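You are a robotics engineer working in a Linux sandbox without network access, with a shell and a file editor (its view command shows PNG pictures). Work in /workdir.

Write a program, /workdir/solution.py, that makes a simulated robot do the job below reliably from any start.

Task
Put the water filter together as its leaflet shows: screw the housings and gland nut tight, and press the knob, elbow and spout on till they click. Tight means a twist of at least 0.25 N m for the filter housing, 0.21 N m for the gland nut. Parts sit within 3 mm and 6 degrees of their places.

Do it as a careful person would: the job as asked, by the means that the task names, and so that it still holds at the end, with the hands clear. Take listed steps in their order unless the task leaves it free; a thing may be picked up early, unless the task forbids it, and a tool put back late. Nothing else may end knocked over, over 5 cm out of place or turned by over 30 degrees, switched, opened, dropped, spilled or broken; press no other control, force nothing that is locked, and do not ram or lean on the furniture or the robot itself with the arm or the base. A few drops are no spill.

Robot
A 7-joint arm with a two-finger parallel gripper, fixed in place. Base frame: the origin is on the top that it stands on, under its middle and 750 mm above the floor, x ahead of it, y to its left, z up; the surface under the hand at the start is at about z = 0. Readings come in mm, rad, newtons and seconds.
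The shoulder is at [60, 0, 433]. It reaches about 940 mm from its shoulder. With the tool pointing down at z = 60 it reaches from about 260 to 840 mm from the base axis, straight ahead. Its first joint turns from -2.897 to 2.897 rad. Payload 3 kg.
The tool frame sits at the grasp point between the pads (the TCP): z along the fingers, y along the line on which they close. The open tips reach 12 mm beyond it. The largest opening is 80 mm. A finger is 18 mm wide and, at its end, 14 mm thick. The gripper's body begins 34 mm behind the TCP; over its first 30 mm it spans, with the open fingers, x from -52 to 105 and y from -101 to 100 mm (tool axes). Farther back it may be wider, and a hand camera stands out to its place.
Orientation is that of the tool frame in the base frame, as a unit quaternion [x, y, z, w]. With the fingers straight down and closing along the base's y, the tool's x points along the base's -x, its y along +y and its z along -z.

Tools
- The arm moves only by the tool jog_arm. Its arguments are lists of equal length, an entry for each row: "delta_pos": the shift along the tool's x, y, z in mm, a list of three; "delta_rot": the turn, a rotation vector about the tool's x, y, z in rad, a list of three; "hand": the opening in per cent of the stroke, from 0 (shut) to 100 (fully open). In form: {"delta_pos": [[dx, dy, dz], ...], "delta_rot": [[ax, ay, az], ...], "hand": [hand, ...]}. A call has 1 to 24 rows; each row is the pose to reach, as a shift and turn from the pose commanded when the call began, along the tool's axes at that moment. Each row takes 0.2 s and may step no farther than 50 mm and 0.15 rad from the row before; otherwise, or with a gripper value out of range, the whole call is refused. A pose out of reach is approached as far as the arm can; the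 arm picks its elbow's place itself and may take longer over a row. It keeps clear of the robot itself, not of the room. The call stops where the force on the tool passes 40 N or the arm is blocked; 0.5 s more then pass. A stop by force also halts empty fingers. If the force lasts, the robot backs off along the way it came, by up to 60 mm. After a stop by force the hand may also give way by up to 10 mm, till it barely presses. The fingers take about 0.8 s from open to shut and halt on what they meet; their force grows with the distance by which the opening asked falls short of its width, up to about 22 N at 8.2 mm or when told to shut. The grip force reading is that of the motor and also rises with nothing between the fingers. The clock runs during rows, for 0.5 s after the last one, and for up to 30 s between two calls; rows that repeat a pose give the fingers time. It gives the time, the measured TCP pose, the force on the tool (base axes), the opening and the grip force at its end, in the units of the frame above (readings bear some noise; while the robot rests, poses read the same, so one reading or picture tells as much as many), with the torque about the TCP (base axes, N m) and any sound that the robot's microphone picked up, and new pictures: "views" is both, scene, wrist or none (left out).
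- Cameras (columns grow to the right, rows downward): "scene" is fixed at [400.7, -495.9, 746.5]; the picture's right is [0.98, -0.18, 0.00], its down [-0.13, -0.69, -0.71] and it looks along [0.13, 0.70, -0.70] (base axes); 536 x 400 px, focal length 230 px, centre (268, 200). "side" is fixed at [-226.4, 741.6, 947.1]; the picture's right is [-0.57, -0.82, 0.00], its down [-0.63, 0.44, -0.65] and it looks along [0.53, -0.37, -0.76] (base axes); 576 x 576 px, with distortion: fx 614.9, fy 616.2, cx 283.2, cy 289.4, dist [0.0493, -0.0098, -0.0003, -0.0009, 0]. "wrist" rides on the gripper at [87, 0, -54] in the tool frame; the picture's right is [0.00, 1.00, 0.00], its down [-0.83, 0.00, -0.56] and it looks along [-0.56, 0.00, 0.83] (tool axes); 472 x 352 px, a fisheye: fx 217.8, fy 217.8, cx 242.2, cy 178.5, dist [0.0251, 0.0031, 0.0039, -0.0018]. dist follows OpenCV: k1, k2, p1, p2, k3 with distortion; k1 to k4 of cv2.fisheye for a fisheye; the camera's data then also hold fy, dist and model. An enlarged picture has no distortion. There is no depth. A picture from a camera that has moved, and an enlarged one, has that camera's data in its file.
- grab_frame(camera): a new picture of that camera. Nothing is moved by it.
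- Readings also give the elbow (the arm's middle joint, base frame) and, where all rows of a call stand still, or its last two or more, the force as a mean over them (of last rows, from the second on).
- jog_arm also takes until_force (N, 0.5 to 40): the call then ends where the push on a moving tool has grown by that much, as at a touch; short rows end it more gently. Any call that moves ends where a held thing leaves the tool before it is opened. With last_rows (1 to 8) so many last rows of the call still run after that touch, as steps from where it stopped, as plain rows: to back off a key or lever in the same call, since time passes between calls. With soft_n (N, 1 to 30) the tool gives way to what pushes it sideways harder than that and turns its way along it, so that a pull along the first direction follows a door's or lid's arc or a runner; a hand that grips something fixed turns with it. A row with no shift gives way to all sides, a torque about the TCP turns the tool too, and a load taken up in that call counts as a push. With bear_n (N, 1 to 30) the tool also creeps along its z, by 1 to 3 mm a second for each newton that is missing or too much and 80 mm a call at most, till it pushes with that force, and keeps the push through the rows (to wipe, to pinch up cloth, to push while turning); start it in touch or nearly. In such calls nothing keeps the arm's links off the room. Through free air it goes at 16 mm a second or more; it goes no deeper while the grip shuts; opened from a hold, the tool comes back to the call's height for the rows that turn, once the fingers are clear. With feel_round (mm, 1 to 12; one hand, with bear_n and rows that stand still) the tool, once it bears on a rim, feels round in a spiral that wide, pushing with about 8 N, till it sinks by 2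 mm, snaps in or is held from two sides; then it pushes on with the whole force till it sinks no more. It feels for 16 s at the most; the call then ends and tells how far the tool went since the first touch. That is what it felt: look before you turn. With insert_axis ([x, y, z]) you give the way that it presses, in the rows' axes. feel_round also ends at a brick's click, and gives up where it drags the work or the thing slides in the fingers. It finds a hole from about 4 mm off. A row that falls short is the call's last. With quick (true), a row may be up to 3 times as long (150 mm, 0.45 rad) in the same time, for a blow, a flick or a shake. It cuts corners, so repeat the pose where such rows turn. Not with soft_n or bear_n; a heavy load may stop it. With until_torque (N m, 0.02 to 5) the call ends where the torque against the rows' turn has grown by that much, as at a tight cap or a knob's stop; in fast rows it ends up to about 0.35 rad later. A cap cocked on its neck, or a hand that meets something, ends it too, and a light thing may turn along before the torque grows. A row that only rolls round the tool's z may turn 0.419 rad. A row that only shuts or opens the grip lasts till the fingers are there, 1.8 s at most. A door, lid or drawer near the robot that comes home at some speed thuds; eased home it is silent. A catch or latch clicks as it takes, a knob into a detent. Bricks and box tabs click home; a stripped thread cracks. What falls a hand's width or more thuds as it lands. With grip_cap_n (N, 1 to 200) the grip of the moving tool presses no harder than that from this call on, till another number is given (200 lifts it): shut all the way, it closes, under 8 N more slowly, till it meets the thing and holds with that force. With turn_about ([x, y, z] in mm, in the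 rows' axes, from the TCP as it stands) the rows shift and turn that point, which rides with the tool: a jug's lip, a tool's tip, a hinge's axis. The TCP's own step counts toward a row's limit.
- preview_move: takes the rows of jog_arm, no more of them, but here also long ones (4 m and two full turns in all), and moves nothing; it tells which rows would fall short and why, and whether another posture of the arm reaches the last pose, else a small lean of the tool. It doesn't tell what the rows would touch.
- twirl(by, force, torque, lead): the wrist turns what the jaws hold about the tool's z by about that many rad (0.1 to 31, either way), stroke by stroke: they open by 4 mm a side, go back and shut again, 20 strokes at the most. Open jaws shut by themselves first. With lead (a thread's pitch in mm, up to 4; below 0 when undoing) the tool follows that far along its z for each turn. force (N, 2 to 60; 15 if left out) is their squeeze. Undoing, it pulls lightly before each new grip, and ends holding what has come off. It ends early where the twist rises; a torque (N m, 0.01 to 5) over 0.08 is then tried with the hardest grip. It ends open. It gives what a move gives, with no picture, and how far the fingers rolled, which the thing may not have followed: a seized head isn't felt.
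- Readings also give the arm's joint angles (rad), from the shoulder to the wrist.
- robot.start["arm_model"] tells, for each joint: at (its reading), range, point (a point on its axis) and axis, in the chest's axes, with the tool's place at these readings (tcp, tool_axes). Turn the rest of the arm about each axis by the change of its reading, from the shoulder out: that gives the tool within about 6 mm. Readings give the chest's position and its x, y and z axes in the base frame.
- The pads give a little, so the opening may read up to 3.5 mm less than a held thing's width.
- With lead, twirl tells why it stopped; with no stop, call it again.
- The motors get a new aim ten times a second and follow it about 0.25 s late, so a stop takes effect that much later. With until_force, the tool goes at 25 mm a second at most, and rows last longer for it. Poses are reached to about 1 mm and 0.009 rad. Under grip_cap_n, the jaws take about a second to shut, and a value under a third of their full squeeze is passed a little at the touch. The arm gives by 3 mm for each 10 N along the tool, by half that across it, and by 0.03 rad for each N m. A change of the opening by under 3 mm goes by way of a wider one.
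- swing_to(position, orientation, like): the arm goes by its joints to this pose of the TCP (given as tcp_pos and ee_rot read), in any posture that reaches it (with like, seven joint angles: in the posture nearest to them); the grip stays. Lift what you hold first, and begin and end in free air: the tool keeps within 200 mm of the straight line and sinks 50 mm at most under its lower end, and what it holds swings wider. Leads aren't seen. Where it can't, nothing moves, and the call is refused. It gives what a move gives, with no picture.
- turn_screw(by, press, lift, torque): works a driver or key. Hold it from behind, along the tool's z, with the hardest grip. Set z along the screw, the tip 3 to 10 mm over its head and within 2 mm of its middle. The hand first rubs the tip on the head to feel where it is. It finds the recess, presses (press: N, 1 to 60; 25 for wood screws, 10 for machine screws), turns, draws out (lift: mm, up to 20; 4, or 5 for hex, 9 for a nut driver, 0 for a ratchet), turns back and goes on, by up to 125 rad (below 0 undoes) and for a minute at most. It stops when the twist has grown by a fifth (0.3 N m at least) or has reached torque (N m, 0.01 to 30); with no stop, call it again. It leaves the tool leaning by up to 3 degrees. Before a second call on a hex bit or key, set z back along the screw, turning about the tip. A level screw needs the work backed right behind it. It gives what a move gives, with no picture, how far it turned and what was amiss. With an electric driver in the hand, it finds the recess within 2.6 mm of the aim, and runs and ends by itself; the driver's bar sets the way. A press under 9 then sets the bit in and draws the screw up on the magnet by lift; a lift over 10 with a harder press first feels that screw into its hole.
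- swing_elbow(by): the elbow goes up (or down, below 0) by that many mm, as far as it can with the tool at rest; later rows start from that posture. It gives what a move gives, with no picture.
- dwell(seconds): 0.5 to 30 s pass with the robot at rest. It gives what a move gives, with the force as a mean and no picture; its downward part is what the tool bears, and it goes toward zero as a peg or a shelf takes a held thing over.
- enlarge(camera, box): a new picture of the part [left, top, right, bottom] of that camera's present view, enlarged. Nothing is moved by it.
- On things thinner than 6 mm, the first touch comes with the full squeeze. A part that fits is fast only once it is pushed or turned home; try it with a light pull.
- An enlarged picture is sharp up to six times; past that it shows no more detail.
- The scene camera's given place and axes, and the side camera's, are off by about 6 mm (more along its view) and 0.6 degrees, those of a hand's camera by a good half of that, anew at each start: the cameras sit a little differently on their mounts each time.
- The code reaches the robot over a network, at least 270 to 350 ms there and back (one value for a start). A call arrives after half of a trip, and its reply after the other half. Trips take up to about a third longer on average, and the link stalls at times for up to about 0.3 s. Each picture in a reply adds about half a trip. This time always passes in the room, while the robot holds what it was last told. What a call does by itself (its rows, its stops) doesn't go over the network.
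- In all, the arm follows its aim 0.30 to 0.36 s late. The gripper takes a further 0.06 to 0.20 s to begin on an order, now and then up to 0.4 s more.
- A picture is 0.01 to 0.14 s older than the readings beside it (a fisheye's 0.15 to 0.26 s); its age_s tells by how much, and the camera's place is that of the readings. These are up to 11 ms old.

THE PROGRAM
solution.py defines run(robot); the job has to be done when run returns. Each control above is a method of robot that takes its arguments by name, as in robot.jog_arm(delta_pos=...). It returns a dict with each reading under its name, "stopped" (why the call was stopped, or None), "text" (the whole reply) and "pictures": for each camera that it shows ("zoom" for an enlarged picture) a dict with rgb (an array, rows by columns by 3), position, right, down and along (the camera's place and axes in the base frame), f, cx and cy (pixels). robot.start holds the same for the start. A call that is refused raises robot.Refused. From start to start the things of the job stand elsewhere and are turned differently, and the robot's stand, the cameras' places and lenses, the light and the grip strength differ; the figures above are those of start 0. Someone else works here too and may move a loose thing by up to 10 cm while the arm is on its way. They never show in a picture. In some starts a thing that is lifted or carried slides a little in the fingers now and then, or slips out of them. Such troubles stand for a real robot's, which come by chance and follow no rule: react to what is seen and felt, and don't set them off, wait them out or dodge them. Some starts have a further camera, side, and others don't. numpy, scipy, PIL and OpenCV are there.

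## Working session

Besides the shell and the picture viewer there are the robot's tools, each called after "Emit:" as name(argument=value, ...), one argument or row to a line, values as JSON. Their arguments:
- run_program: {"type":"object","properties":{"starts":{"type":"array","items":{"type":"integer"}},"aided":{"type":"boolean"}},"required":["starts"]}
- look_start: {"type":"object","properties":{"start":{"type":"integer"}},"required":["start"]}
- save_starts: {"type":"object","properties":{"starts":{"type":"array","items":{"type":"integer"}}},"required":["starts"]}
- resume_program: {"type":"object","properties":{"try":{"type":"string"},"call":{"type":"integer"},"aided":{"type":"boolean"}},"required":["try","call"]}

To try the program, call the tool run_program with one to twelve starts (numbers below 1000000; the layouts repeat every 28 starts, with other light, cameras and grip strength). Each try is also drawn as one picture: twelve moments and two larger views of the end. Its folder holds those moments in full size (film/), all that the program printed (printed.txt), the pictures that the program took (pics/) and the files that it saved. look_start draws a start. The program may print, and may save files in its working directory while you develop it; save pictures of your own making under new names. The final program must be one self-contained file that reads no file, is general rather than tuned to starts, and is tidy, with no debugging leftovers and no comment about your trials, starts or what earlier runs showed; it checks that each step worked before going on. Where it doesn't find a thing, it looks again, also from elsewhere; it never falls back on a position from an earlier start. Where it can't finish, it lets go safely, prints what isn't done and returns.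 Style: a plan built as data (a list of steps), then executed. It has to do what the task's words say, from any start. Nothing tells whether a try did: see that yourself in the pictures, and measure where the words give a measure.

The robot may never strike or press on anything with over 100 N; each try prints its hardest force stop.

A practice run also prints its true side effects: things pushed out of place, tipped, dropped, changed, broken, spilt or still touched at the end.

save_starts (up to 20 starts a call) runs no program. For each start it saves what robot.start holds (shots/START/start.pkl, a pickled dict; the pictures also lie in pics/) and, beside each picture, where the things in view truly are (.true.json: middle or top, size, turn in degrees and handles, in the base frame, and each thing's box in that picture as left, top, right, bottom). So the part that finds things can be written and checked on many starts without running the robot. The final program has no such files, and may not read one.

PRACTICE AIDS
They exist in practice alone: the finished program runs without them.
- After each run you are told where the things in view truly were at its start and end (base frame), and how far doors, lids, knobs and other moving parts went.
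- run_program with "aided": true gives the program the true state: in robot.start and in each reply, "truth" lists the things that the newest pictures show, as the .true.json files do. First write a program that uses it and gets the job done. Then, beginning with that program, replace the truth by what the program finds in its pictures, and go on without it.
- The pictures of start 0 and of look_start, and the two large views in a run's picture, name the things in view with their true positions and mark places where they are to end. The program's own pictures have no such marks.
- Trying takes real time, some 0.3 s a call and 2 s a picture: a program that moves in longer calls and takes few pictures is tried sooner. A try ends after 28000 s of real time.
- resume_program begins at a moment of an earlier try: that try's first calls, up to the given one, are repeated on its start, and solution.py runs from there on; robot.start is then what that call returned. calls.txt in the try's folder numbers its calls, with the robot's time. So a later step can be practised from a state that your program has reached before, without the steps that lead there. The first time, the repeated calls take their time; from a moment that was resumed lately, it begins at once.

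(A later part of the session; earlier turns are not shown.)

```bash
cd /workdir && cat src/10_geometry* src/25_outline* src/30_parts*
```

```text
"""Assemble the water filter as its leaflet shows.

Lengths are in mm and angles in rad. Poses are 4x4 matrices in the robot's base frame.
The hand camera finds the filter base, is calibrated on it, and then finds every part by
fitting the part's outline to the picture. Grips and arm postures are chosen against a
model of the room, and each part is checked by feel and by sight once it is on.
"""
import heapq
import math
from contextlib import suppress
from dataclasses import dataclass, field, replace

import cv2
import numpy as np
from scipy.spatial.transform import Rotation

X, Y, Z = np.eye(3)
DEG = math.pi / 180


class Trouble(Exception):
    """An action did not work; the step may be tried again."""


# ---------------------------------------------------------------- poses and solids

def unit(v):
    v = np.asarray(v, float)
    return v / (np.linalg.norm(v, axis=-1, keepdims=True) + 1e-12)


def shift(*v):
    """A translation, given as x, y, z or as an array of vectors."""
    v = np.asarray(v[0] if len(v) == 1 else v, float)
    T = np.tile(np.eye(4), v.shape[:-1] + (1, 1))
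    T[..., :3, 3] = v
    return T


def turn(axis, angle=1.0):
    """A rotation about an axis; either may be an array of them."""
    v = np.asarray(axis, float) * np.asarray(angle, float)[..., None]
    T = shift(np.zeros(v.shape))
    T[..., :3, :3] = Rotation.from_rotvec(v.reshape(-1, 3)).as_matrix().reshape(v.shape + (3,))
    return T


def inverse(T):
    out = shift(-np.einsum("...ji,...j->...i", T[..., :3, :3], T[..., :3, 3]))
    out[..., :3, :3] = np.swapaxes(T[..., :3, :3], -1, -2)
    return out


def apply(T, points):
    return np.asarray(points, float) @ np.swapaxes(T[..., :3, :3], -1, -2) + (
        T[..., None, :3, 3] if np.ndim(points) > 1 else T[..., :3, 3])


def rotvec(T):
    return Rotation.from_matrix(T[..., :3, :3]).as_rotvec()


def heading(v):
    return math.atan2(v[1], v[0])


def wrap(angle):
    return (angle + math.pi) % math.tau - math.pi


def between(u, v):
    return math.acos(np.clip(unit(u) @ unit(v), -1, 1))


def aligning(u, v):
    """The smallest rotation that takes direction u to direction v."""
    axis = np.cross(u, v)
    if np.linalg.norm(axis) < 1e-9:
        axis = np.cross(u, X if abs(unit(u)[0]) < 0.9 else Y)
    return turn(unit(axis), between(u, v))


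def up(height, pose):
    return shift(np.multiply.outer(height, Z)) @ pose


def about(point, rotation):
    return shift(point) @ rotation @ shift(-np.asarray(point, float))


def blend(A, B, shares):
    """Poses on the straight way from A to B."""
    shares = np.asarray(shares, float)
    T = A @ turn(rotvec(inverse(A) @ B), shares)
    T[..., :3, 3] = A[:3, 3] + shares[..., None] * (B[:3, 3] - A[:3, 3])
    return T


def apart(A, B, lever=100.0):
    """How far poses are from one another, a turn counting as at the end of a lever."""
    step = inverse(A) @ B
    return np.hypot(np.linalg.norm(step[..., :3, 3], axis=-1), lever * np.linalg.norm(rotvec(step), axis=-1))


@dataclass
class Solid:
    """A box, or a cylinder along its z, given by the pose of its middle and its half sizes."""
    pose: np.ndarray
    half: np.ndarray
    round: bool = False
    colour: str = None
    rims: bool = True
    bevel: float = 0.0

    def moved(self, T):
        return replace(self, pose=T @ self.pose)

    def distance(self, points):
        local = np.abs((points - self.pose[:3, 3]) @ self.pose[:3, :3])
        if self.round:
            a, b = np.hypot(local[..., 0], local[..., 1]) - self.half[0], local[..., 2] - self.half[2]
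            return np.hypot(np.maximum(a, 0), np.maximum(b, 0)) + np.minimum(np.maximum(a, b), 0)
        a, b, c = np.moveaxis(local - self.half, -1, 0)
        outside = np.sqrt(np.maximum(a, 0) ** 2 + np.maximum(b, 0) ** 2 + np.maximum(c, 0) ** 2)
        return outside + np.minimum(np.maximum(np.maximum(a, b), c), 0)

    def blocks(self, points, eye, shrink):
        p = (points - self.pose[:3, 3]) @ self.pose[:3, :3]
        d = (eye - points) @ self.pose[:3, :3] + 1e-9
        half = np.maximum(self.half - shrink - 0.3 * self.bevel, 1e-3)
        t0, t1 = (-half - p) / d, (half - p) / d
        enter, leave = np.minimum(t0, t1).max(-1), np.maximum(t0, t1).min(-1)
        if self.round:
            a, b = (d[..., :2] ** 2).sum(-1), (p[..., :2] * d[..., :2]).sum(-1)
            root = np.sqrt(np.maximum(b * b - a * ((p[..., :2] ** 2).sum(-1) - half[0] ** 2), 0))
            enter, leave = np.maximum(enter, (-b - root) / a), np.minimum(leave, (root - b) / a)
        return np.maximum(enter, 0) < np.minimum(leave, 1)


def box(x, y, z, colour=None, bevel=0.0):
    low, high = np.array([x, y, z], float).T
    return Solid(shift((low + high) / 2), (high - low) / 2, False, colour, bevel=bevel)


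def rod(a, b, radius, colour=None, rims=True):
    a, b = np.array(a, float), np.array(b, float)
    half = np.array([radius, radius, np.linalg.norm(b - a) / 2])
    return Solid(shift((a + b) / 2) @ aligning(Z, b - a), half, True, colour, rims)


def post(z0, z1, radius, colour=None, at=(0, 0)):
    return rod((*at, z0), (*at, z1), radius, colour)


def disc(z, radius, colour=None, at=(0, 0)):
    return post(z, z + 0.01, radius, colour, at)


def hidden(points, eye, solids, shrink=0.3):
    """Whether any of the solids stands between each point and the eye."""
    found = np.zeros(points.shape[:-1], bool)
    for solid in solids:
        if solid.half[2] > 0.1:
            found |= solid.blocks(points, eye, shrink)
    return found


def gaps(centres, radii, solids, enough=50.0):
    """The gaps (n, solids) between sets of spheres (n, k, 3) and the solids, counted up to `enough`."""
    found = np.full((len(centres), len(solids) + 1), enough)
    middle = centres.mean(1)
    spread = (np.linalg.norm(centres - middle[:, None], axis=-1) + radii).max(-1) + enough
    for k, solid in enumerate(solids):
        near = solid.distance(middle) < spread
        if near.any():
            found[near, k] = np.minimum((solid.distance(centres[near]) - radii).min(-1), enough)
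    return found


def clearance(centres, radii, solids):
    return gaps(centres, radii, solids).min(-1)


# ---------------------------------------------------------------- how things look

# Bounds on brightness, red over green and blue over green, as logarithms, against white.
COLOURS = {
    "blue": ((-9, -9, 0.2), (9, -0.14, 9)),
    "red": ((-9, 0.42, -0.36), (9, 9, 9)),
    "brass": ((-9, -9, -9), (9, 0.6, -0.46)),
    "orange": ((-9, 0.22, -0.65), (9, 0.7, -0.17)),
    "brown": ((-9, 0.14, -0.4), (9, 0.36, -0.08)),
    "wood": ((-9, 0, -0.5), (9, 0.36, -0.11)),
    "grey": ((-9, -0.12, -0.13), (9, 0.1, 0.14)),
    "chrome": ((-9, -0.5, -0.13), (9, 0.1, 0.6)),
    "pale": ((-0.85, -0.1, -0.19), (9, 0.12, 0.1)),
    "black": ((-9, -0.12, -0.2), (-0.9, 0.14, 0.12)),
    None: ((9, 9, 9), (9, 9, 9)),
}
TABLE_TONE = (0, 0.07, -0.24)


def likeness(tones, bounds):
    """How well tones (..., 3) keep within a colour's bounds (..., 2, 3), from 0 to 1."""
    inside = np.minimum(tones - bounds[..., 0, :], bounds[..., 1, :] - tones) / np.float32((0.3, 0.08, 0.08))
    return np.clip(np.minimum(np.minimum(inside[..., 0], inside[..., 1]), inside[..., 2]) + 0.5, 0, 1)


def may_pass_for(colour, other):
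    """Whether a colour is unknown, or has tones in common with another."""
    (low, high), (other_low, other_high) = COLOURS[colour], COLOURS[other]
    return colour is None or (np.maximum(low, other_low) < np.minimum(high, other_high)).all()


def edge_samples(solid):
    """Rows of (point, direction, normals of the two faces, signed radius of a rounded edge), in the solid's frame."""
    def spread(half, pitch):
        count = int(np.clip(2 * half / pitch, 1, 24))
        return ((np.arange(count) + 0.5) / count * 2 - 1) * half

    if not solid.round:
        axes, half = np.eye(3), solid.half - solid.bevel
        return [(axes[i] * t + half * (a * axes[i - 1] + b * axes[i - 2]), axes[i], a * axes[i - 1], b * axes[i - 2], radius)
                for i in range(3) for a in (-1, 1) for b in (-1, 1) for t in spread(half[i], 16)
                for radius in {-solid.bevel, solid.bevel}]
    radius, _, half = solid.half
    rims = [(radius * n + end * half * Z, np.cross(Z, n), n, end * min(half / 4, 1) * Z, 0)
            for end in ((-1, 1) if half > 0.1 else (1,)) for n in spin(spread(math.pi, min(4 / radius, 0.39))) @ X if solid.rims]
    return rims + [(z * Z, Z, 0 * Z, 0 * Z, side * radius) for z in spread(half, 3 + radius / 5) for side in (-1, 1) if half > 1.5]


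class Outline:
    """Samples of the edges that a set of solids can show."""

    def __init__(self, solids):
        self.solids = solids
        rows = [(apply(solid.pose, point), *(solid.pose[:3, :3] @ v for v in vectors), radius,
                 0.45 * np.median(solid.half), COLOURS[solid.colour], solid.colour is not None)
                for solid in solids for point, *vectors, radius in edge_samples(solid)]
        (self.points, self.directions, self.first, self.second, self.flank,
         self.inset, self.bounds, self.coloured) = (np.array(column) for column in zip(*rows))

    def seen_from(self, eye):
        """For eyes (..., 3): the samples, the outward normals square to the line of sight,
        which samples face the eye, and which of them border on the background."""
        sight = eye[..., None, :] - self.points
        across = sight - (sight * self.directions).sum(-1, keepdims=True) * self.directions
        near = np.minimum(np.abs(self.flank) / np.linalg.norm(across, axis=-1), 1)[..., None]
        aside = np.sign(self.flank)[:, None] * np.sqrt(1 - near ** 2)
        flank = near * unit(across) + aside * np.cross(self.directions, unit(across))
        points = self.points + np.abs(self.flank)[:, None] * flank
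        normals = unit(np.cross(self.directions, eye[..., None, :] - points))
        rounded = self.flank != 0
        towards = np.where(rounded[:, None], flank, sight)
        first, second = (towards * self.first).sum(-1) >= 0, (towards * self.second).sum(-1) >= 0
        outward = np.where(rounded[:, None], flank, self.first + self.second)
        normals *= np.sign((normals * outward).sum(-1, keepdims=True))
        facing = np.where(rounded, first & second & (near[..., 0] < 1), first | second)
        return points, normals, facing, rounded | (first != second)


# ---------------------------------------------------------------- the kit and the room

@dataclass
class Mark:
    """A round spot of colour that a thing shows, the points at which it may be centred, and what is around it."""
    colour: str
    radius: float
    points: list
    around: str = "wood"


@dataclass
class Hold:
    """A way to hold a part: the tool's pose in the part's frame, the width held, and how awkward it is."""
    tool: np.ndarray
    width: float
    cost: float


@dataclass(eq=False)
class Kind:
    """A kind of thing, with its foot at the origin and z up, as it sits when it is on."""
    solids: list          # the room that it takes up
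    shape: list           # its edges and colours
    marks: list
    rests: np.ndarray     # how it can rest on a level surface
    holds: list = ()
    symmetric: bool = True

    def __post_init__(self):
        self.outline = Outline(self.shape)
        self.balls = np.concatenate([fill(solid) for solid in self.solids])
        centres, radii = self.balls[:, :3], self.balls[:, 3:]
        self.middle = ((centres - radii).min(0) + (centres + radii).max(0)) / 2
        self.size = (np.linalg.norm(centres - self.middle, axis=-1) + radii[:, 0]).max()
        self.spins = headings(36 if self.symmetric else 1)
        self.holds = sorted((hold for hold in self.holds if self.clears_palm(hold)), key=lambda hold: hold.cost)

    def loaded(self, riders):
        """The same with other things on it, given as (kind, pose)."""
        return replace(self, shape=self.shape + [solid.moved(pose) for kind, pose in riders for solid in kind.shape])

    def grounded(self, poses):
        """The poses, raised or lowered so that the thing just touches the table."""
        lowest = (apply(poses, self.balls[:, :3])[..., 2] - self.balls[:, 3]).min(-1)
        return up(-lowest, poses)

    def clears_palm(self, hold):
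        return clearance(apply(hold.tool[None], HAND_BALLS[:, :3]), HAND_BALLS[:, 3], self.solids)[0] > 1


def holds(width, height, leans, cost=0.0, out=0.0, yaws=(0,), frame=np.eye(4)):
    """Holds that close square to the z axis of a frame of the part, and lean to either side of it (degrees).
    The TCP is `out` from the axis on the side of the lean, so that the tips clear the table under a lying part."""
    return [Hold(frame @ shift(0, 0, height) @ turn(Z, yaw * DEG) @ shift(side * out, 0, 0) @ turn(Y, side * lean * DEG) @ DOWN,
                 width, cost + lean / 10)
            for lean in leans for side in ((1, -1) if lean else (1,)) for yaw in yaws]


def fill(solid):
    """Spheres (x, y, z, radius) that roughly fill a solid."""
    radius, _, half = solid.half
    r = min(radius, half, 9.0)
    count = 1 if radius - r < 0.5 else 12
    ring = [((radius - r) * math.cos(a), (radius - r) * math.sin(a)) for a in np.arange(count) * math.tau / count]
    centres = [(x, y, z) for x, y in ring for z in np.linspace(r - half, half - r, int((half - r) / r + 1.9))]
    return np.column_stack([apply(solid.pose, centres), np.full(len(centres), r)])


def on_axis(*heights):
    return np.outer(heights, Z)


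def headings(count):
    return turn(Z, np.arange(count) * math.tau / count)


def lying(height, sides=(1,)):
    """Poses on the side, with the axis at that height, in all headings."""
    return np.concatenate([headings(20) @ shift(0, 0, height) @ turn(X, side * math.pi / 2) for side in sides])


def standing_or_lying(radius):
    return np.concatenate([headings(1), lying(radius)])


def cartridge(colour):
    return Kind([post(0, 85, 17.7)],
                [post(81, 85, 17.7, "grey"), post(4, 81, 16.8, colour), post(0, 4, 17.7), disc(85, 5.3)],
                [Mark("grey", 17, on_axis(85, 70)), Mark(colour, 16, on_axis(25, 43))], standing_or_lying(17.7),
                holds(33.6, 68, (0, 15, 30)) + holds(33.6, 68, (45, 60), 4) + holds(33.6, 43, (90,), 4))


def spout():
    arc = [(32.4 * (1 - math.cos(a)), 0, 115.85 + 32.4 * math.sin(a)) for a in np.linspace(0, math.pi, 13)]
    line = [(0, 0, 0), *arc, (64.8, 0, 87)]
    coarse = [line[0], *arc[::3], line[-1]]
    return Kind([rod(a, b, 5.5) for a, b in zip(coarse, coarse[1:])],
                [rod(a, b, 5, "chrome" if min(a[2], b[2]) > 120 else None, a is line[0]) for a, b in zip(line, line[1:])],
                [Mark("chrome", 6, arc[::3])], lying(5, (-1, 1)),
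                holds(10, 125, (0, 15, 30), yaws=(0, 180), frame=shift(1.5, 0, 0)) + holds(10, 75, (50, 65), 6, 10.3, (90, 270)), symmetric=False)


def elbow():
    solids = [post(16.5, 40, 8, "grey"), post(0, 16.5, 5, "grey"), rod((0, 0, 30.5), (22.6, 0, 30.5), 7.5, "grey"),
              rod((22.6, 0, 30.5), (25, 0, 30.5), 5.9, "blue")]
    over_all, level = shift(8.5, 0, 0), turn(Y, math.pi / 2)
    upright = holds(16, 33, (0, 15, 25, 35), yaws=(0, 180), frame=shift(2, 0, 0))
    slanting = holds(33, 32.3, (35, 45, 55), 4, 7.3, (90, 270), over_all)
    flat = [hold for width, height, frame in ((33, 30.5, over_all), (40, 0, shift(0, 0, 20) @ level))
            for leans, out, cost in (((90,), 5.2, 0), ((90,), 8.2, 4), ((65, 115), 7.2, 3))
            for hold in holds(width, height, leans, cost, out, (90, 270), frame)]
    return Kind(solids, solids, [Mark("grey", 10, [(3, 0, 28)])], lying(8, (-1, 1)), upright + slanting + flat, symmetric=False)


RING = Kind([post(0, 4, 27.5)], [post(0, 4, 27.5, "red"), disc(4, 22.5)], [Mark("red", 27, on_axis(4))], headings(1),
            holds(55, 10.7, (0,)) + holds(55, 11.3, (15,), 1) + holds(55, 12.5, (30,), 1) + holds(55, 12.6, (0,), 5))
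HOUSING = Kind([post(0, 116, 27.6), post(116, 120, 24)],
               [post(105, 115.6, 27.3, "blue"), disc(120, 23.5, "blue"), post(19, 105, 26.4), post(0, 19, 27.6, "blue")],
               [Mark("blue", 27, on_axis(120, 105, 90, 75, 60, 45, 30, 15))], standing_or_lying(27.6),
               holds(54.6, 104, (0, 15)) + holds(54.6, 106, (30,), 1, 3) + holds(54.6, 106, (45, 60), 4, 3) + holds(52.8, 60, (90,), 4))
SPINDLE = Kind([post(0, 18, 7), post(18, 44, 3.5)], [post(0, 18, 7, "brass"), post(18, 44, 3.5, "brass")],
               [Mark("brass", 7, on_axis(10, 18))], standing_or_lying(7),
               holds(7, 37, (0, 16, 30)) + holds(7, 38, (45, 60), 4, 8.5) + holds(14, 12, (90,), 4, 6.5))
NUT = Kind([post(0, 14, 15.5)], [disc(14, 15.3, "chrome"), post(0, 14, 15.3), disc(14, 4)],
           [Mark("chrome", 15, on_axis(13))], standing_or_lying(15.5),
           holds(30.6, 15, (0, 12, 20, 30)) + holds(30.6, 15, (42,), 2) + holds(30.6, 15, (50, 60), 4) + holds(30.6, 10, (50,), 6) + holds(30.6, 7, (90,), 4, 1.5))
KNOB = Kind([post(0, 19, 14)], [post(0, 15.5, 14, "blue"), disc(19, 11.2, "blue")],
            [Mark("blue", 14, on_axis(12))], standing_or_lying(14),
            holds(28, 15.5, (0, 16, 30)) + holds(28, 12, (45, 60), 4, 1.5) + holds(28, 9, (90,), 4, 3))
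ELBOW, SPOUT = elbow(), spout()

BASE_TOP = 32.0
BOSSES = [(-100.0, 0.0), (-18.0, 0.0), (64.0, 0.0)]
INLET, VALVE, OUTLET = (-162.0, 0.0), (140.0, -26.0), (140.0, 30.0)
BASE_SOLIDS = ([post(48.5, 64, 5.3, "blue", at) for at in BOSSES]
               + [post(32, 48, 9.75, "blue", INLET), box((-185, 185), (-55, 55), (0, BASE_TOP), "grey", 4),
                  post(32, 50.5, 10.7, "grey", VALVE), post(32, 50.5, 9.6, "grey", OUTLET)]
               + [post(32, 48.5, 22, "grey", at) for at in BOSSES])
BASE_SHAPE = ([post(48.5, 62, 5.3, "blue", at) for at in BOSSES] + BASE_SOLIDS[3:7] + [post(32, 47, 22, "grey", at) for at in BOSSES]
              + [disc(48, 5.3, at=INLET)])
BASE_RIM = np.array([(u, v, 16) for u in np.linspace(-185, 185, 25) for v in np.linspace(-55, 55, 8)])
BASE = Kind(BASE_SOLIDS, BASE_SHAPE, [Mark("blue", 5.3, [(*at, 56) for at in BOSSES[:2]], "grey")], headings(72), symmetric=False)

RING_STANDS, ELBOW_HOLDER, SPOUT_HOLDER = [(-80, -82), (0, -82), (80, -82)], (-60, 83), (75, 83)
BOARD_SOLIDS = [box((-115, 115), (-117.5, 117.5), (0, 10), "brown", 1), post(10, 26, 11, "brown", ELBOW_HOLDER),
                post(10, 18, 13.9, "brown", (-74, 3.5)), post(10, 44, 13, "brown", SPOUT_HOLDER)]
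BOARD = Kind(BOARD_SOLIDS + [post(10, 18, 27, at=at) for at in RING_STANDS],
             BOARD_SOLIDS + [disc(26, 5.3, at=ELBOW_HOLDER)],
             [Mark("red", 27, [(*at, 22) for at in RING_STANDS[:2]])], headings(72), symmetric=False)
BOARD_SPOTS = [(x, y, 10) for x in (-15, 25, 65) for y in (-15, 15)]
HOLDERS = {RING: [shift(*at, 18) for at in RING_STANDS], SPOUT: [shift(*SPOUT_HOLDER, 10) @ turn(Z, math.pi)]}
FULL_BOARD = BOARD.loaded([(RING, pose) for pose in HOLDERS[RING]])

LEAFLET_FACE = shift(0, -96, 0) @ turn(X, -30 * DEG)
LEAFLET = Kind([box((-212, 212), (-2, 60), (0, 307)).moved(LEAFLET_FACE), box((-212, 212), (-96, 98), (0, 4))],
               [box((-210, 210), (0, 3), (0, 305), "grey").moved(LEAFLET_FACE)], [], headings(1), symmetric=False)
TABLE = box((-2000, 2000), (-2000, 2000), (-100, 0))
WALL = box((-2000, 2000), (420, 600), (0, 2000))


@dataclass(eq=False)
class Thing:
    name: str
    kind: Kind
    pose: np.ndarray = None
    score: float = 0.0    # how well the last pictures bore the pose out
    on: "Thing" = None    # what it has been put on, and moves with

    @property
    def middle(self):
        return apply(self.pose, self.kind.middle)

    def solids(self):
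        return [] if self.pose is None else [solid.moved(self.pose) for solid in self.kind.solids]
```

```bash
cd /workdir && cat src/20_kinematics* src/40_arm* src/47_room* src/50_planner*
```

```text
# ---------------------------------------------------------------- the robot's shape and joints

SHOULDER = np.array([60.0, 0.0, 433.0])
LINKS = [(0, 0, 0), (0, 0, -1), (0, 316, 1), (82.5, 0, 1), (-82.5, 384, -1), (0, 0, 1), (88, 0, 1)]
LOW = np.array([-2.862, -1.728, -2.862, 0.105, -2.862, -0.576, -3.648])
HIGH = np.array([2.862, 1.728, 2.862, 3.037, 2.862, 3.124, 2.077])
WRIST_TO_TCP = 207.0
STROKE = 80.0
DOWN = turn(Y, math.pi)
CAMERA = shift(87, 0, -53.6) @ turn(Y, -34.17 * DEG) @ turn(Z, math.pi / 2)

STAND = [box((-200, 146), (-136, 211), (70, 100)), post(0, 70, 95), post(100, 1300, 30, at=(-160, 168)),
         post(100, 200, 72, at=(60, 0)), box((-95, 60), (-70, 70), (100, 185)), post(200, 433, 60, at=(60, 0))]
ROUND_PLATE = box((-207, 153), (-143, 218), (63, 107))      # where the controller lets no finger go
KEEP_OFF = 25.0       # the room that the controller keeps between the hand and the robot's own column

ARM_BALLS = np.array([  # link, centre in the link's frame, radius
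    (1, 0, -75, 0, 58), (1, 0, -30, 0, 60), (1, 0, -35, -70, 56),
    (2, 0, 0, 30, 60), (2, 0, 0, 75, 58), (2, 0, -65, 35, 56), (2, 0, -120, 0, 58), (2, 0, -170, 0, 58),
    (3, 0, 0, -60, 56), (3, 0, 0, -105, 58), (3, 82, 60, 0, 54), (3, 82, 20, 0, 55), (3, 40, 25, -35, 55),
    (4, 0, 0, 20, 55), (4, 0, 0, 60, 54), (4, -82, 100, 0, 57), (4, -82, 60, 0, 55), (4, -40, 35, 25, 55),
    (5, 0, 30, 0, 50), (5, 0, 78, 0, 50), (5, 0, 0, -225, 57), (5, 0, 45, -180, 46), (5, 0, 72, -135, 35),
    (5, 0, 85, -95, 33), (5, 0, 92, -55, 35),
    (6, 0, 0, 5, 50), (6, 88, 35, 0, 46), (6, 88, 0, 0, 46), (6, 88, -22, 0, 45), (6, 45, 10, 5, 47)], float)
ARM_LINK = ARM_BALLS[:, 0].astype(int)

HAND_BALLS = np.array(
    [(0, y, -54, 20) for y in np.linspace(-81, 81, 9)]
    + [(0, y, z, 24) for y in np.linspace(-76, 78, 7) for z in (-72, -90)]
    + [(x, y, -40, 6) for y in np.linspace(-92, 92, 13) for x in (-14, 14)]
    + [(-41, y, z, 12) for y in (-4, 4) for z in (-58, -70)]
    + [(-50, y, z, 3) for y in (-13, 13) for z in (-49, -64, -79)]
    + [(93, 0, -66, 15), (42, 0, -89, 9), (57, 0, -83, 9), (72, 0, -76, 9)]
    + [(x, y, z, 2) for x, z in ((76, -62), (97, -51), (109, -70), (91, -81)) for y in (-11, 11)]
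    + [(0, 0, -138, 46), (-14, -64, -131, 24), (14, -64, -131, 24), (0, 90, -115, 15)]
    + [(33 * math.cos(a), 33 * math.sin(a), -121, 12) for a in np.arange(8) * math.tau / 8], float)
FINGER_BALLS = np.array(
    [(x, y, z, 2) for x in (-7, 7) for y in (2, 12) for z in (-4, 9.7)] + [(0, 7, 3, 7), (0, 2, 9.7, 2), (0, 12, 9.7, 2)]
    + [(x, 12.5, -15, 6.5) for x in (-4, 4)] + [(x, 18, -28, 7.5) for x in (-4, 4)], float)


def hand_balls(gap):
    """Spheres (x, y, z, radius) that fill the hand, in the tool frame, at this opening."""
    finger = FINGER_BALLS + (0, gap / 2, 0, 0)
    return np.concatenate([HAND_BALLS, finger, finger * (1, -1, 1, 1)])


def hand_solids(gap):
    """What of the hand can stand in its camera's way, in the tool frame."""
    finger = [box((-10, 10), (gap / 2, gap / 2 + 15), (-10, 12.5)), box((-12, 12), (gap / 2 + 3, gap / 2 + 26), (-36, -8))]
    return [box((-24, 24), (-102, 102), (-100, -33))] + finger + [solid.moved(turn(Z, math.pi)) for solid in finger]


def spin(angle):
    c, s = np.cos(angle), np.sin(angle)
    R = np.zeros(np.shape(angle) + (3, 3))
    R[..., 0, 0], R[..., 0, 1], R[..., 1, 0], R[..., 1, 1], R[..., 2, 2] = c, -s, s, c, 1
    return R


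def link_frames(q):
    """Poses of the seven links and of the tool, for joint readings (..., 7)."""
    angles = np.asarray(q, float) * (1, 1, 1, -1, 1, -1, 1) + (0, 0, 0, 0, 0, math.pi, 0)
    T, frames = shift(SHOULDER), []
    for i, (a, d, quarter) in enumerate(LINKS):
        joint = shift(np.zeros(angles.shape[:-1] + (3,)) + (a, 0, d))
        joint[..., :3, :3] = spin(angles[..., i])
        T = T @ LINK_TWIST[quarter] @ joint
        frames.append(T)
    return np.stack(frames + [T @ FLANGE], -3)


LINK_TWIST = {quarter: turn(X, quarter * math.pi / 2) for quarter in (-1, 0, 1)}
FLANGE = shift(0, 0, WRIST_TO_TCP) @ turn(Z, math.pi)


def postures(T, count=48):
    """All joint settings that reach the tool poses T (n, 4, 4), and the index of the pose for each."""
    q7 = np.linspace(LOW[6] + 0.06, HIGH[6] - 0.06, count) + np.zeros((len(T), 1))
    tip = LINK_TWIST[1][:3, :3]
    R7 = (T[:, :3, :3] * (-1, -1, 1))[:, None]
    R6 = R7 @ spin(-q7) @ tip.T
    wrist = T[:, None, :3, 3] - WRIST_TO_TCP * R7[..., 2] - 88 * R6[..., 0]
    back = np.einsum("...ji,...j->...i", R6, SHOULDER - wrist)
    upper, fore = math.hypot(316, 82.5), math.hypot(384, 82.5)
    cos4 = (upper ** 2 + fore ** 2 - (back ** 2).sum(-1)) / (2 * upper * fore)
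    q4 = math.pi + math.atan2(82.5, 316) + math.atan2(82.5, 384) - np.arccos(np.clip(cos4, -1, 1))
    vx = 82.5 - 82.5 * np.cos(q4) + 316 * np.sin(q4)
    vy = -384 - 82.5 * np.sin(q4) - 316 * np.cos(q4)
    sin5 = back[..., 2] / vx
    solvable = (np.abs(cos4) < 1) & (np.abs(sin5) < 1)
    index = np.nonzero(solvable)[0]
    R6, back, q4, q7, vx, vy, sin5 = (a[solvable] for a in (R6, back, q4, q7, vx, vy, sin5))
    found = []
    for q5 in (np.arcsin(sin5), wrap(math.pi - np.arcsin(sin5))):
        bend = np.arctan2(vy, vx * np.cos(q5)) - np.arctan2(back[:, 1], back[:, 0])
        R3 = R6 @ spin(-bend) @ tip.T @ spin(-q5) @ tip @ spin(q4) @ tip.T
        q1, q2 = np.arctan2(R3[:, 1, 2], R3[:, 0, 2]), np.arccos(np.clip(R3[:, 2, 2], -1, 1))
        q3, q6 = np.arctan2(R3[:, 2, 1], -R3[:, 2, 0]), wrap(math.pi - bend - 1.3) + 1.3
        found.append(np.stack([q1, q2, q3, q4, q5, q6, q7], -1))
        found.append(np.stack([wrap(q1 + math.pi), -q2, wrap(q3 + math.pi), q4, q5, q6, q7], -1))
    q, index = np.concatenate(found), np.tile(index, 4)
    allowed = (joint_room(q) > 0) & (np.abs(q[:, 2]) < 1.8)
    return q[allowed], index[allowed]


def joint_room(q):
    return np.minimum(q - LOW, HIGH - q).min(-1)


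def follow(q, target):
    """The least change of the joints q (n, 7) that takes the tool to a nearby pose; NaN if none does."""
    q, lost = np.nan_to_num(q), np.isnan(q).any(-1)
    for _ in range(4):
        frames = link_frames(q)
        tool, axes = frames[:, 7], frames[:, :7, :3, 2] * np.array([1, 1, 1, -1, 1, -1, 1])[:, None]
        J = np.concatenate([np.cross(axes, tool[:, None, :3, 3] - frames[:, :7, :3, 3]) / 300, axes], -1)
        twist = np.cross(tool[:, :3, :3], target[..., :3, :3], axis=-2).sum(-1) / 2
        error = np.concatenate([(target[..., :3, 3] - tool[:, :3, 3]) / 300, twist], -1)
        q += (J @ np.linalg.solve(np.swapaxes(J, 1, 2) @ J + 1e-4 * np.eye(6), error[..., None]))[..., 0]
    q[lost | (np.abs(error).max(-1) > 0.003)] = np.nan
    return q


def arm_gaps(q, solids, balls):
    """For joints q (n, 7): the arm's gaps to the solids, and the gap of arm and hand to the robot itself."""
    frames = link_frames(q)
    links = frames[:, ARM_LINK - 1]
    centres = np.einsum("nkij,kj->nki", links[..., :3, :3], ARM_BALLS[:, 1:4]) + links[..., :3, 3]
    radii = ARM_BALLS[:, 4]
    moving, near, far = ARM_LINK >= 3, ARM_LINK <= 2, ARM_LINK >= 5
    outer = np.concatenate([centres[:, far], apply(frames[:, 7], balls[:, :3])], 1)
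    outer_radii = np.concatenate([radii[far], balls[:, 3]])
    shunned = outer_radii + KEEP_OFF * np.repeat((0.3, 0.9), (far.sum(), len(balls)))
    own = np.minimum(clearance(centres[:, moving], radii[moving], STAND),
                     clearance(outer, outer_radii, STAND[2:]) - KEEP_OFF)
    for k in np.flatnonzero(near):
        own = np.minimum(own, (np.linalg.norm(outer - centres[:, k, None], axis=-1) - shunned - radii[k]).min(-1))
    return gaps(centres[:, moving], radii[moving], solids), own


# ---------------------------------------------------------------- driving the arm

class Arm:
    """The robot's controls in terms of poses. `pose` is the measured one, `aim` the commanded one."""

    def __init__(self, robot):
        self.robot, self.opening, self.sounds = robot, STROKE, []
        self.read(robot.start)

    def listen(self, reply):
        self.sounds += [line for line in reply.get("text", "").splitlines() if line.startswith("heard")]

    def read(self, reply):
        self.listen(reply)
        self.pose = shift(reply["tcp_pos"])
        self.pose[:3, :3] = Rotation.from_quat(reply["ee_rot"]).as_matrix()
        self.aim = self.pose
        self.joints = np.array(reply["joint angles"], float)
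        self.force, self.moment = np.array(reply["wrist_force"], float), np.array(reply["moment"], float)
        self.gap, self.stopped, self.text = reply["finger_gap"], reply.get("stopped") or "", reply.get("text", "")

    def jog(self, poses, openings=None, **options):
        """Pass through the poses, a row for each; tells whether all of them were run."""
        openings = np.minimum(openings or [self.opening] * len(poses), STROKE)
        for first in range(0, len(poses), 24):
            origin, hands = self.aim, openings[first:first + 24]
            rows = inverse(origin) @ np.array(poses[first:first + 24])
            shifts, turns = rows[:, :3, 3].round(1), rotvec(rows).round(3)
            batch = origin @ shift(shifts) @ turn(turns)
            self.read(self.robot.jog_arm(delta_pos=shifts.tolist(), delta_rot=turns.tolist(),
                                         hand=(100 * hands / STROKE).tolist(), **options))
            self.opening = float(hands[-1])
            if self.stopped or "out of reach" in self.text:
                if "row's line" in self.text:
                    way = np.concatenate([blend(a, b, np.linspace(0, 1, 60)) for a, b in zip([origin, *batch], batch)])
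                    self.aim = way[np.argmin(apart(way, self.pose))]
                return False
            if "bear_n" not in options:
                self.aim = batch[-1]
        return True

    def line(self, target, pace=25.0, rest=0, **options):
        """Go straight to a pose at `pace` mm a row, and rest there for some rows."""
        return self.jog(stride(self.aim, target, pace) + [target] * rest, **options)

    def rise(self, height):
        """Go straight up; where that is barred low down, draw back along the fingers first."""
        top = self.aim[2, 3] + height
        if not self.line(up(height, self.aim), 12, rest=1) and self.aim[2, 3] < top - 30:
            self.line(self.aim @ shift(0, 0, -20), 4, until_force=8)
            self.line(up(top - self.aim[2, 3], self.aim), 12, rest=1)

    def fingers(self, opening):
        self.jog([self.aim], [opening])

    def swing(self, joints):
        """Go to a posture along a straight line of the joints; tells whether it got there."""
        tool = link_frames(joints)[7]
        try:
            self.read(self.robot.swing_to(position=tool[:3, 3].tolist(), like=joints.tolist(),
                                          orientation=Rotation.from_matrix(tool[:3, :3]).as_quat().tolist()))
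        except self.robot.Refused:
            return self.jog(stride(self.aim, self.pose) + list(rows_along(self.joints, [joints])))
        if not self.stopped:
            self.aim = tool
        return not self.stopped


def stride(start, goal, pace=25.0):
    """Rows on the straight way between two poses."""
    step = inverse(start) @ goal
    count = math.ceil(max(np.linalg.norm(step[:3, 3]) / pace, np.linalg.norm(rotvec(step)) / 0.12, 1))
    return list(blend(start, goal, np.arange(1, count + 1) / count))


# ---------------------------------------------------------------- what is where

REACH = 900.0
LOST, LIKELY, SURE = 0.15, 0.42, 0.55
TILTS = [np.eye(4), *shift(0, 0, 4) @ turn(headings(6)[:, :3, 0], 25 * DEG)]


class Room:
    """The things of the job, each with the pose at which it was last seen."""

    def __init__(self, parts):
        self.base, self.board, self.leaflet = Thing("filter base", BASE), Thing("board", FULL_BOARD), Thing("leaflet", LEAFLET)
        self.parts = parts
        self.things = [self.base, self.board, self.leaflet] + parts
        self.walls = []
        self.home = None      # where the base stood at first
        self.spots = []       # places on the table at which parts have stood

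    def riders(self, carrier):
        return [part for part in self.parts if part.on is carrier]

    def move(self, thing, pose):
        for part in self.riders(thing):
            part.pose = pose @ inverse(thing.pose) @ part.pose
        thing.pose = pose

    def solids(self, *without):
        return [solid for thing in self.things if thing not in without for solid in thing.solids()]

    def in_sight(self, *without):
        """The solids that can hide something."""
        return STAND + self.solids(*without)

    def obstacles(self, *without):
        return [TABLE] + self.walls + self.solids(*without)

    def floors(self, thing):
        """The solids that the thing may rest on."""
        return [TABLE] + (self.base.solids() + self.board.solids() if thing in self.parts else [])

    def in_reach(self, point):
        return np.linalg.norm((point - SHOULDER)[:2]) < REACH and all(wall.distance(point) > 20 for wall in self.walls)

    def settle(self, thing, pose, views):
        """The best fit near a pose, as (score, pose); a part that is seen from two sides may also prove to be tilted."""
        kind, others = thing.kind, self.in_sight(thing)
        level = fit(kind, pose, views, others)
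        fits, middle = [(score(kind, level, views, others), level)], apply(level, kind.middle)
        if thing in self.parts and sum(view.shows(middle) for view in views) > 1:
            for tilt in TILTS if len(views) == 2 and 0.25 < fits[0][0] < 0.75 else TILTS[:1]:
                tilted = fit(kind, shift(middle) @ tilt @ shift(-middle) @ level, views, others, ANY_WAY)
                tilted = fit(kind, tilted, views, others, ANY_WAY, 3)
                if -3 < clearance(apply(tilted[None], kind.balls[:, :3]), kind.balls[:, 3], self.floors(thing))[0] < 4:
                    fits.append((score(kind, tilted, views, others) - 0.04, tilted))
        return max(fits, key=lambda pair: pair[0])

    def locate(self, carrier, views, widely=False):
        """Set right the pose of the base or the board, going by it and by all that is on it."""
        riders = self.riders(carrier)
        kind = carrier.kind.loaded([(part.kind, inverse(carrier.pose) @ part.pose) for part in riders])
        others, starts = self.in_sight(carrier, *riders), [carrier.pose]

        def homed(pose):
            for _ in range(4):
                pose, before = fit(kind, pose, views, others, NEARBY), pose
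                if apart(pose, before) < 2:
                    break
            return pose

        if widely:
            places = shift([(x, y, 0) for x in range(-100, 101, 10) for y in range(-100, 101, 10)])
            poses = (carrier.pose @ places[:, None] @ turn(Z, np.arange(-25, 26, 5) * DEG)).reshape(-1, 4, 4)
            scores = np.concatenate([rough_scores(kind, some, views) for some in np.array_split(poses, 100)])
            starts += [fit(kind, pose, views, others, reach=10) for pose in poses[np.argsort(-scores)[:5]]]
        fits = [fit(kind, homed(pose), views, others, NEARBY, 2.5) for pose in starts]
        scores = [score(kind, pose, views, others) - 0.08 * (k > 0) for k, pose in enumerate(fits)]
        carrier.score = max(scores)
        self.move(carrier, fits[np.argmax(scores)])

    def free(self, thing, pose, decoys):
        """Whether the place is not another part's, the leaflet's or a decoy's."""
        middle = apply(pose, thing.kind.middle)
        rivals = [solid for other in self.parts if other is not thing for solid in other.solids()]
        return thing not in self.parts or (all(solid.distance(middle) > 0 for solid in rivals)
                                           and all(solid.distance(middle) > 8 for solid in self.leaflet.solids())
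                                           and all(np.linalg.norm(middle - place) > 25 for place in decoys))

    def search(self, thing, views, within=None, decoys=()):
        """Put the thing at its most likely place in the pictures; tells whether there is one."""
        def best(poses):
            poses = [pose for pose in poses if self.free(thing, pose, decoys)][:8]
            poses += [pose @ end_for_end for pose in poses if thing.kind.symmetric and pose[2, 2] < 0.5]
            fits = [self.settle(thing, pose, views) for pose in poses]
            return max((pair for pair in fits if pair[0] > LIKELY and self.free(thing, pair[1], decoys)),
                       key=lambda pair: pair[0], default=None)

        end_for_end = about(thing.kind.middle, turn(X, math.pi))
        holders = [] if self.board.pose is None else [self.board.pose @ pose for pose in HOLDERS.get(thing.kind, [])]
        found = best(holders) or best([thing.pose] * (thing.pose is not None) + guesses(
            thing.kind, views, self.in_sight(thing), self.floors(thing), within or self.in_reach))
        thing.score = found[0] if found else 0.0
        if found:
            self.move(thing, found[1])
        return bool(found)

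    def search_leaflet(self, views):
        places = shift([(u, v, 0) for u in range(-240, 241, 15) for v in range(200, 370, 12)])
        poses = (self.base.pose @ places[:, None] @ turn(Z, np.arange(-16, 17, 4) * DEG)).reshape(-1, 4, 4)
        views = [view for view in views if view.shows(apply(self.base.pose, (0, 220, 60)), -60)] or views
        scores = np.concatenate([rough_scores(LEAFLET, some, views) for some in np.array_split(poses, 24)])
        self.leaflet.pose = fit(LEAFLET, fit(LEAFLET, poses[scores.argmax()], views, STAND, reach=14), views, STAND)
        self.walls = [WALL.moved(self.base.pose)]


# ---------------------------------------------------------------- planning postures and ways

LOW_CLUTTER = box((-2000, 2000), (-2000, 2000), (-500, 70))      # where unknown things may stand


@dataclass
class Station:
    """A short path of the tool, from where it works out to free air, with joints for each pose."""
    index: int
    poses: np.ndarray
    joints: np.ndarray
    cost: float


def posture_cost(q, solids, balls):
    """How cramped each posture is; infinite where it may not be taken."""
    cost = np.full(len(q), np.inf)
    valid = joint_room(q) > 0.03
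    if valid.any():
        q = q[valid]
        room, own = arm_gaps(q, solids, balls)
        room = room.min(-1)
        tight = (6 * np.exp(-(room - 12) / 12) + 6 * np.exp(-(own - 7) / 10) + 4 * np.exp(-joint_room(q) / 0.12)
                 + 6 * np.exp(-joint_room(q) / 0.04) + 3 * np.exp(-(q[:, 3] - 0.6) / 0.2) + q[:, 2] ** 2 * (0.8 + 2 * np.exp(-np.abs(q[:, 1]) / 0.15)))
        cost[valid] = np.where((room > 12) & (own > 7), tight, np.inf)
    return cost


def hand_cost(poses, solids, gap):
    """How cramped the hand is at each pose; infinite where it would touch."""
    balls, body = hand_balls(gap), len(HAND_BALLS)
    centres = apply(poses, balls[:, :3])
    back = gaps(centres[:, :body], balls[:body, 3], solids + STAND[:2])
    tips = gaps(centres[:, body:], balls[body:, 3], solids + [ROUND_PLATE, STAND[1]])
    cost = (8 * np.exp(-(back - 3) / 5) + 3 * np.exp(-tips / 3)).sum(-1)
    return np.where((back.min(-1) > 3) & (tips.min(-1) > 0.3), cost, np.inf)


def stations(paths, solids, gap, extra=0.0, most=160):
    """The best ways for the arm to run any of the paths (n, k, 4, 4), cheapest first."""
    cost = np.zeros(len(paths)) + extra
    for poses in (paths[:, :1], paths):
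        free = np.flatnonzero(np.isfinite(cost))
        if len(free):
            cost[free] += hand_cost(poses[free].reshape(-1, 4, 4), solids, gap).reshape(len(free), -1).max(-1) / 2
    free = np.flatnonzero(np.isfinite(cost))
    if not len(free):
        return []
    balls = hand_balls(gap)[::3]
    q, index = postures(paths[free, 0], int(np.clip(900 // len(free), 24, 120)))
    index = free[index]
    track, worst = q[:, None], posture_cost(q, solids, balls)
    for k in range(1, paths.shape[1] + 1):
        total = worst + cost[index]
        keep = np.argsort(total)[:min(np.isfinite(total).sum(), 4 * most if k < paths.shape[1] else most)]
        track, worst, index = track[keep], worst[keep], index[keep]
        if k < paths.shape[1] and len(keep):
            track = np.concatenate([track, follow(track[:, -1], paths[index, k])[:, None]], 1)
            worst = np.maximum(worst, posture_cost(track[:, -1], solids, balls))
    return [Station(i, paths[i], joints, c + cost[i]) for i, joints, c in zip(index, track, worst)]


def travel(a, b):
    """A measure of the way between postures."""
    return np.linalg.norm(a - b, axis=-1)


def route(start, goal, solids, balls, rng):
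    """Postures to pass through from start to goal, along straight lines of the joints; None if there are none."""
    def slack(q):
        hand = gaps(apply(link_frames(q)[:, 7], balls[:, :3]), balls[:, 3], solids + STAND[:2] + [LOW_CLUTTER])
        return np.column_stack([hand, *arm_gaps(q, solids, balls)])

    ends = np.array([start, goal])
    given = slack(ends) - 1.5
    wanted = np.append(np.full(given.shape[1] - 1, 28), 16)

    def clear(q):
        grown = given + 30 * travel(q[:, None], ends)[..., None]
        return (slack(q) > np.minimum(grown.min(1), wanted)).all(-1)

    def joined(a, b):
        q = np.linspace(a, b, int(travel(a, b) / 0.03) + 9)[1:]
        return clear(q[4::8]).all() and clear(q).all()

    if joined(start, goal):
        return [goal]
    for spread in (0.35, 0.7, 1.2):
        share = np.clip(rng.uniform(-0.3, 1.3, (700, 1)), 0, 1)
        q = start + share * (goal - start) + rng.normal(0, spread, (700, 7)) * rng.uniform(0.2, 1, (700, 1))
        q = np.clip(q, LOW + 0.1, HIGH - 0.1)
        nodes = np.concatenate([ends, q[clear(q)][:160]])
        toll = 0.3 + np.maximum(link_frames(nodes)[:, 7, 2, 3] - 250, 0) / 250
        rest = 1.6 * travel(nodes, goal)
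        queue, parent, tests = [(0.0, 0.0, 0, 0)], {}, 0
        while queue and tests < 500:
            _, spent, node, before = heapq.heappop(queue)
            tests += node not in parent
            if node in parent or (node and not joined(nodes[before], nodes[node])):
                continue
            parent[node] = before
            if node == 1:
                way = [1]
                while parent[way[0]]:
                    way.insert(0, parent[way[0]])
                return list(nodes[way])
            for other, cost in enumerate(spent + travel(nodes, nodes[node]) + toll):
                heapq.heappush(queue, (cost + rest[other], cost, other, node))
    return None


def legs(start, goal):
    """Split a line of the joints into legs along which the tool keeps near its chord."""
    tool = link_frames(np.linspace(start, goal, 9))[:, 7, :3, 3]
    bow = np.linalg.norm(tool - np.linspace(tool[0], tool[-1], 9), axis=-1).max()
    if bow < 110 and tool[:, 2].min() > min(tool[0, 2], tool[-1, 2]) - 30:
        return [goal]
    middle = (start + goal) / 2
    return legs(start, middle) + legs(middle, goal)


def rows_along(start, way):
    """Tool poses, close enough to be rows, along the joint lines from start through the way."""
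    q = np.concatenate([np.linspace(a, b, 40) for a, b in zip([start, *way], way)])
    poses = link_frames(q)[:, 7]
    steps = np.maximum(apart(poses[:-1], poses[1:], 250) / 30, np.abs(np.diff(q, axis=0)).max(-1) / 0.13)
    done = np.concatenate([[0], np.cumsum(steps)])
    marks = np.linspace(0, done[-1], int(done[-1]) + 2)[1:]
    return link_frames(np.stack([np.interp(marks, done, column) for column in q.T], -1))[:, 7]


@dataclass
class Carry:
    """Rows that take a held part from over one station to over another."""
    cost: float
    pick: Station
    rows: np.ndarray
    place: Station


def carrying(picks, place, solids, balls, rng):
    """The best carry to a place from any of the picks, which differ only in the arm's posture; None if there is none.
    A jogged arm chooses its own elbow, so each posture is followed along the rows."""
    way = route(picks[0].joints[-1], place.joints[-1], solids, balls, rng)
    if way is None:
        return None
    rows, q = rows_along(picks[0].joints[-1], way), np.array([pick.joints[-1] for pick in picks])
    track = np.array([q := follow(q, pose) for pose in [*rows, *place.poses[::-1]]])
    cramp = posture_cost(track.reshape(-1, 7), solids, balls[::3]).reshape(len(track), -1)
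    costs = (place.cost - posture_cost(place.joints, solids, balls[::3]).max() + cramp[len(rows):].max(0)
             + 0.5 * cramp[:len(rows)].max(0) + 0.05 * len(rows) + [pick.cost for pick in picks])
    return Carry(costs.min(), picks[costs.argmin()], rows, place) if np.isfinite(costs.min()) else None


def unlike(postures, costs, count):
    """The indices of the cheapest few postures that differ well from one another."""
    chosen, costs = [], np.array(costs, float)
    while len(chosen) < count and np.isfinite(costs).any():
        chosen.append(costs.argmin())
        costs[travel(postures, postures[chosen[-1]]) < 0.9] = np.inf
    return chosen
```

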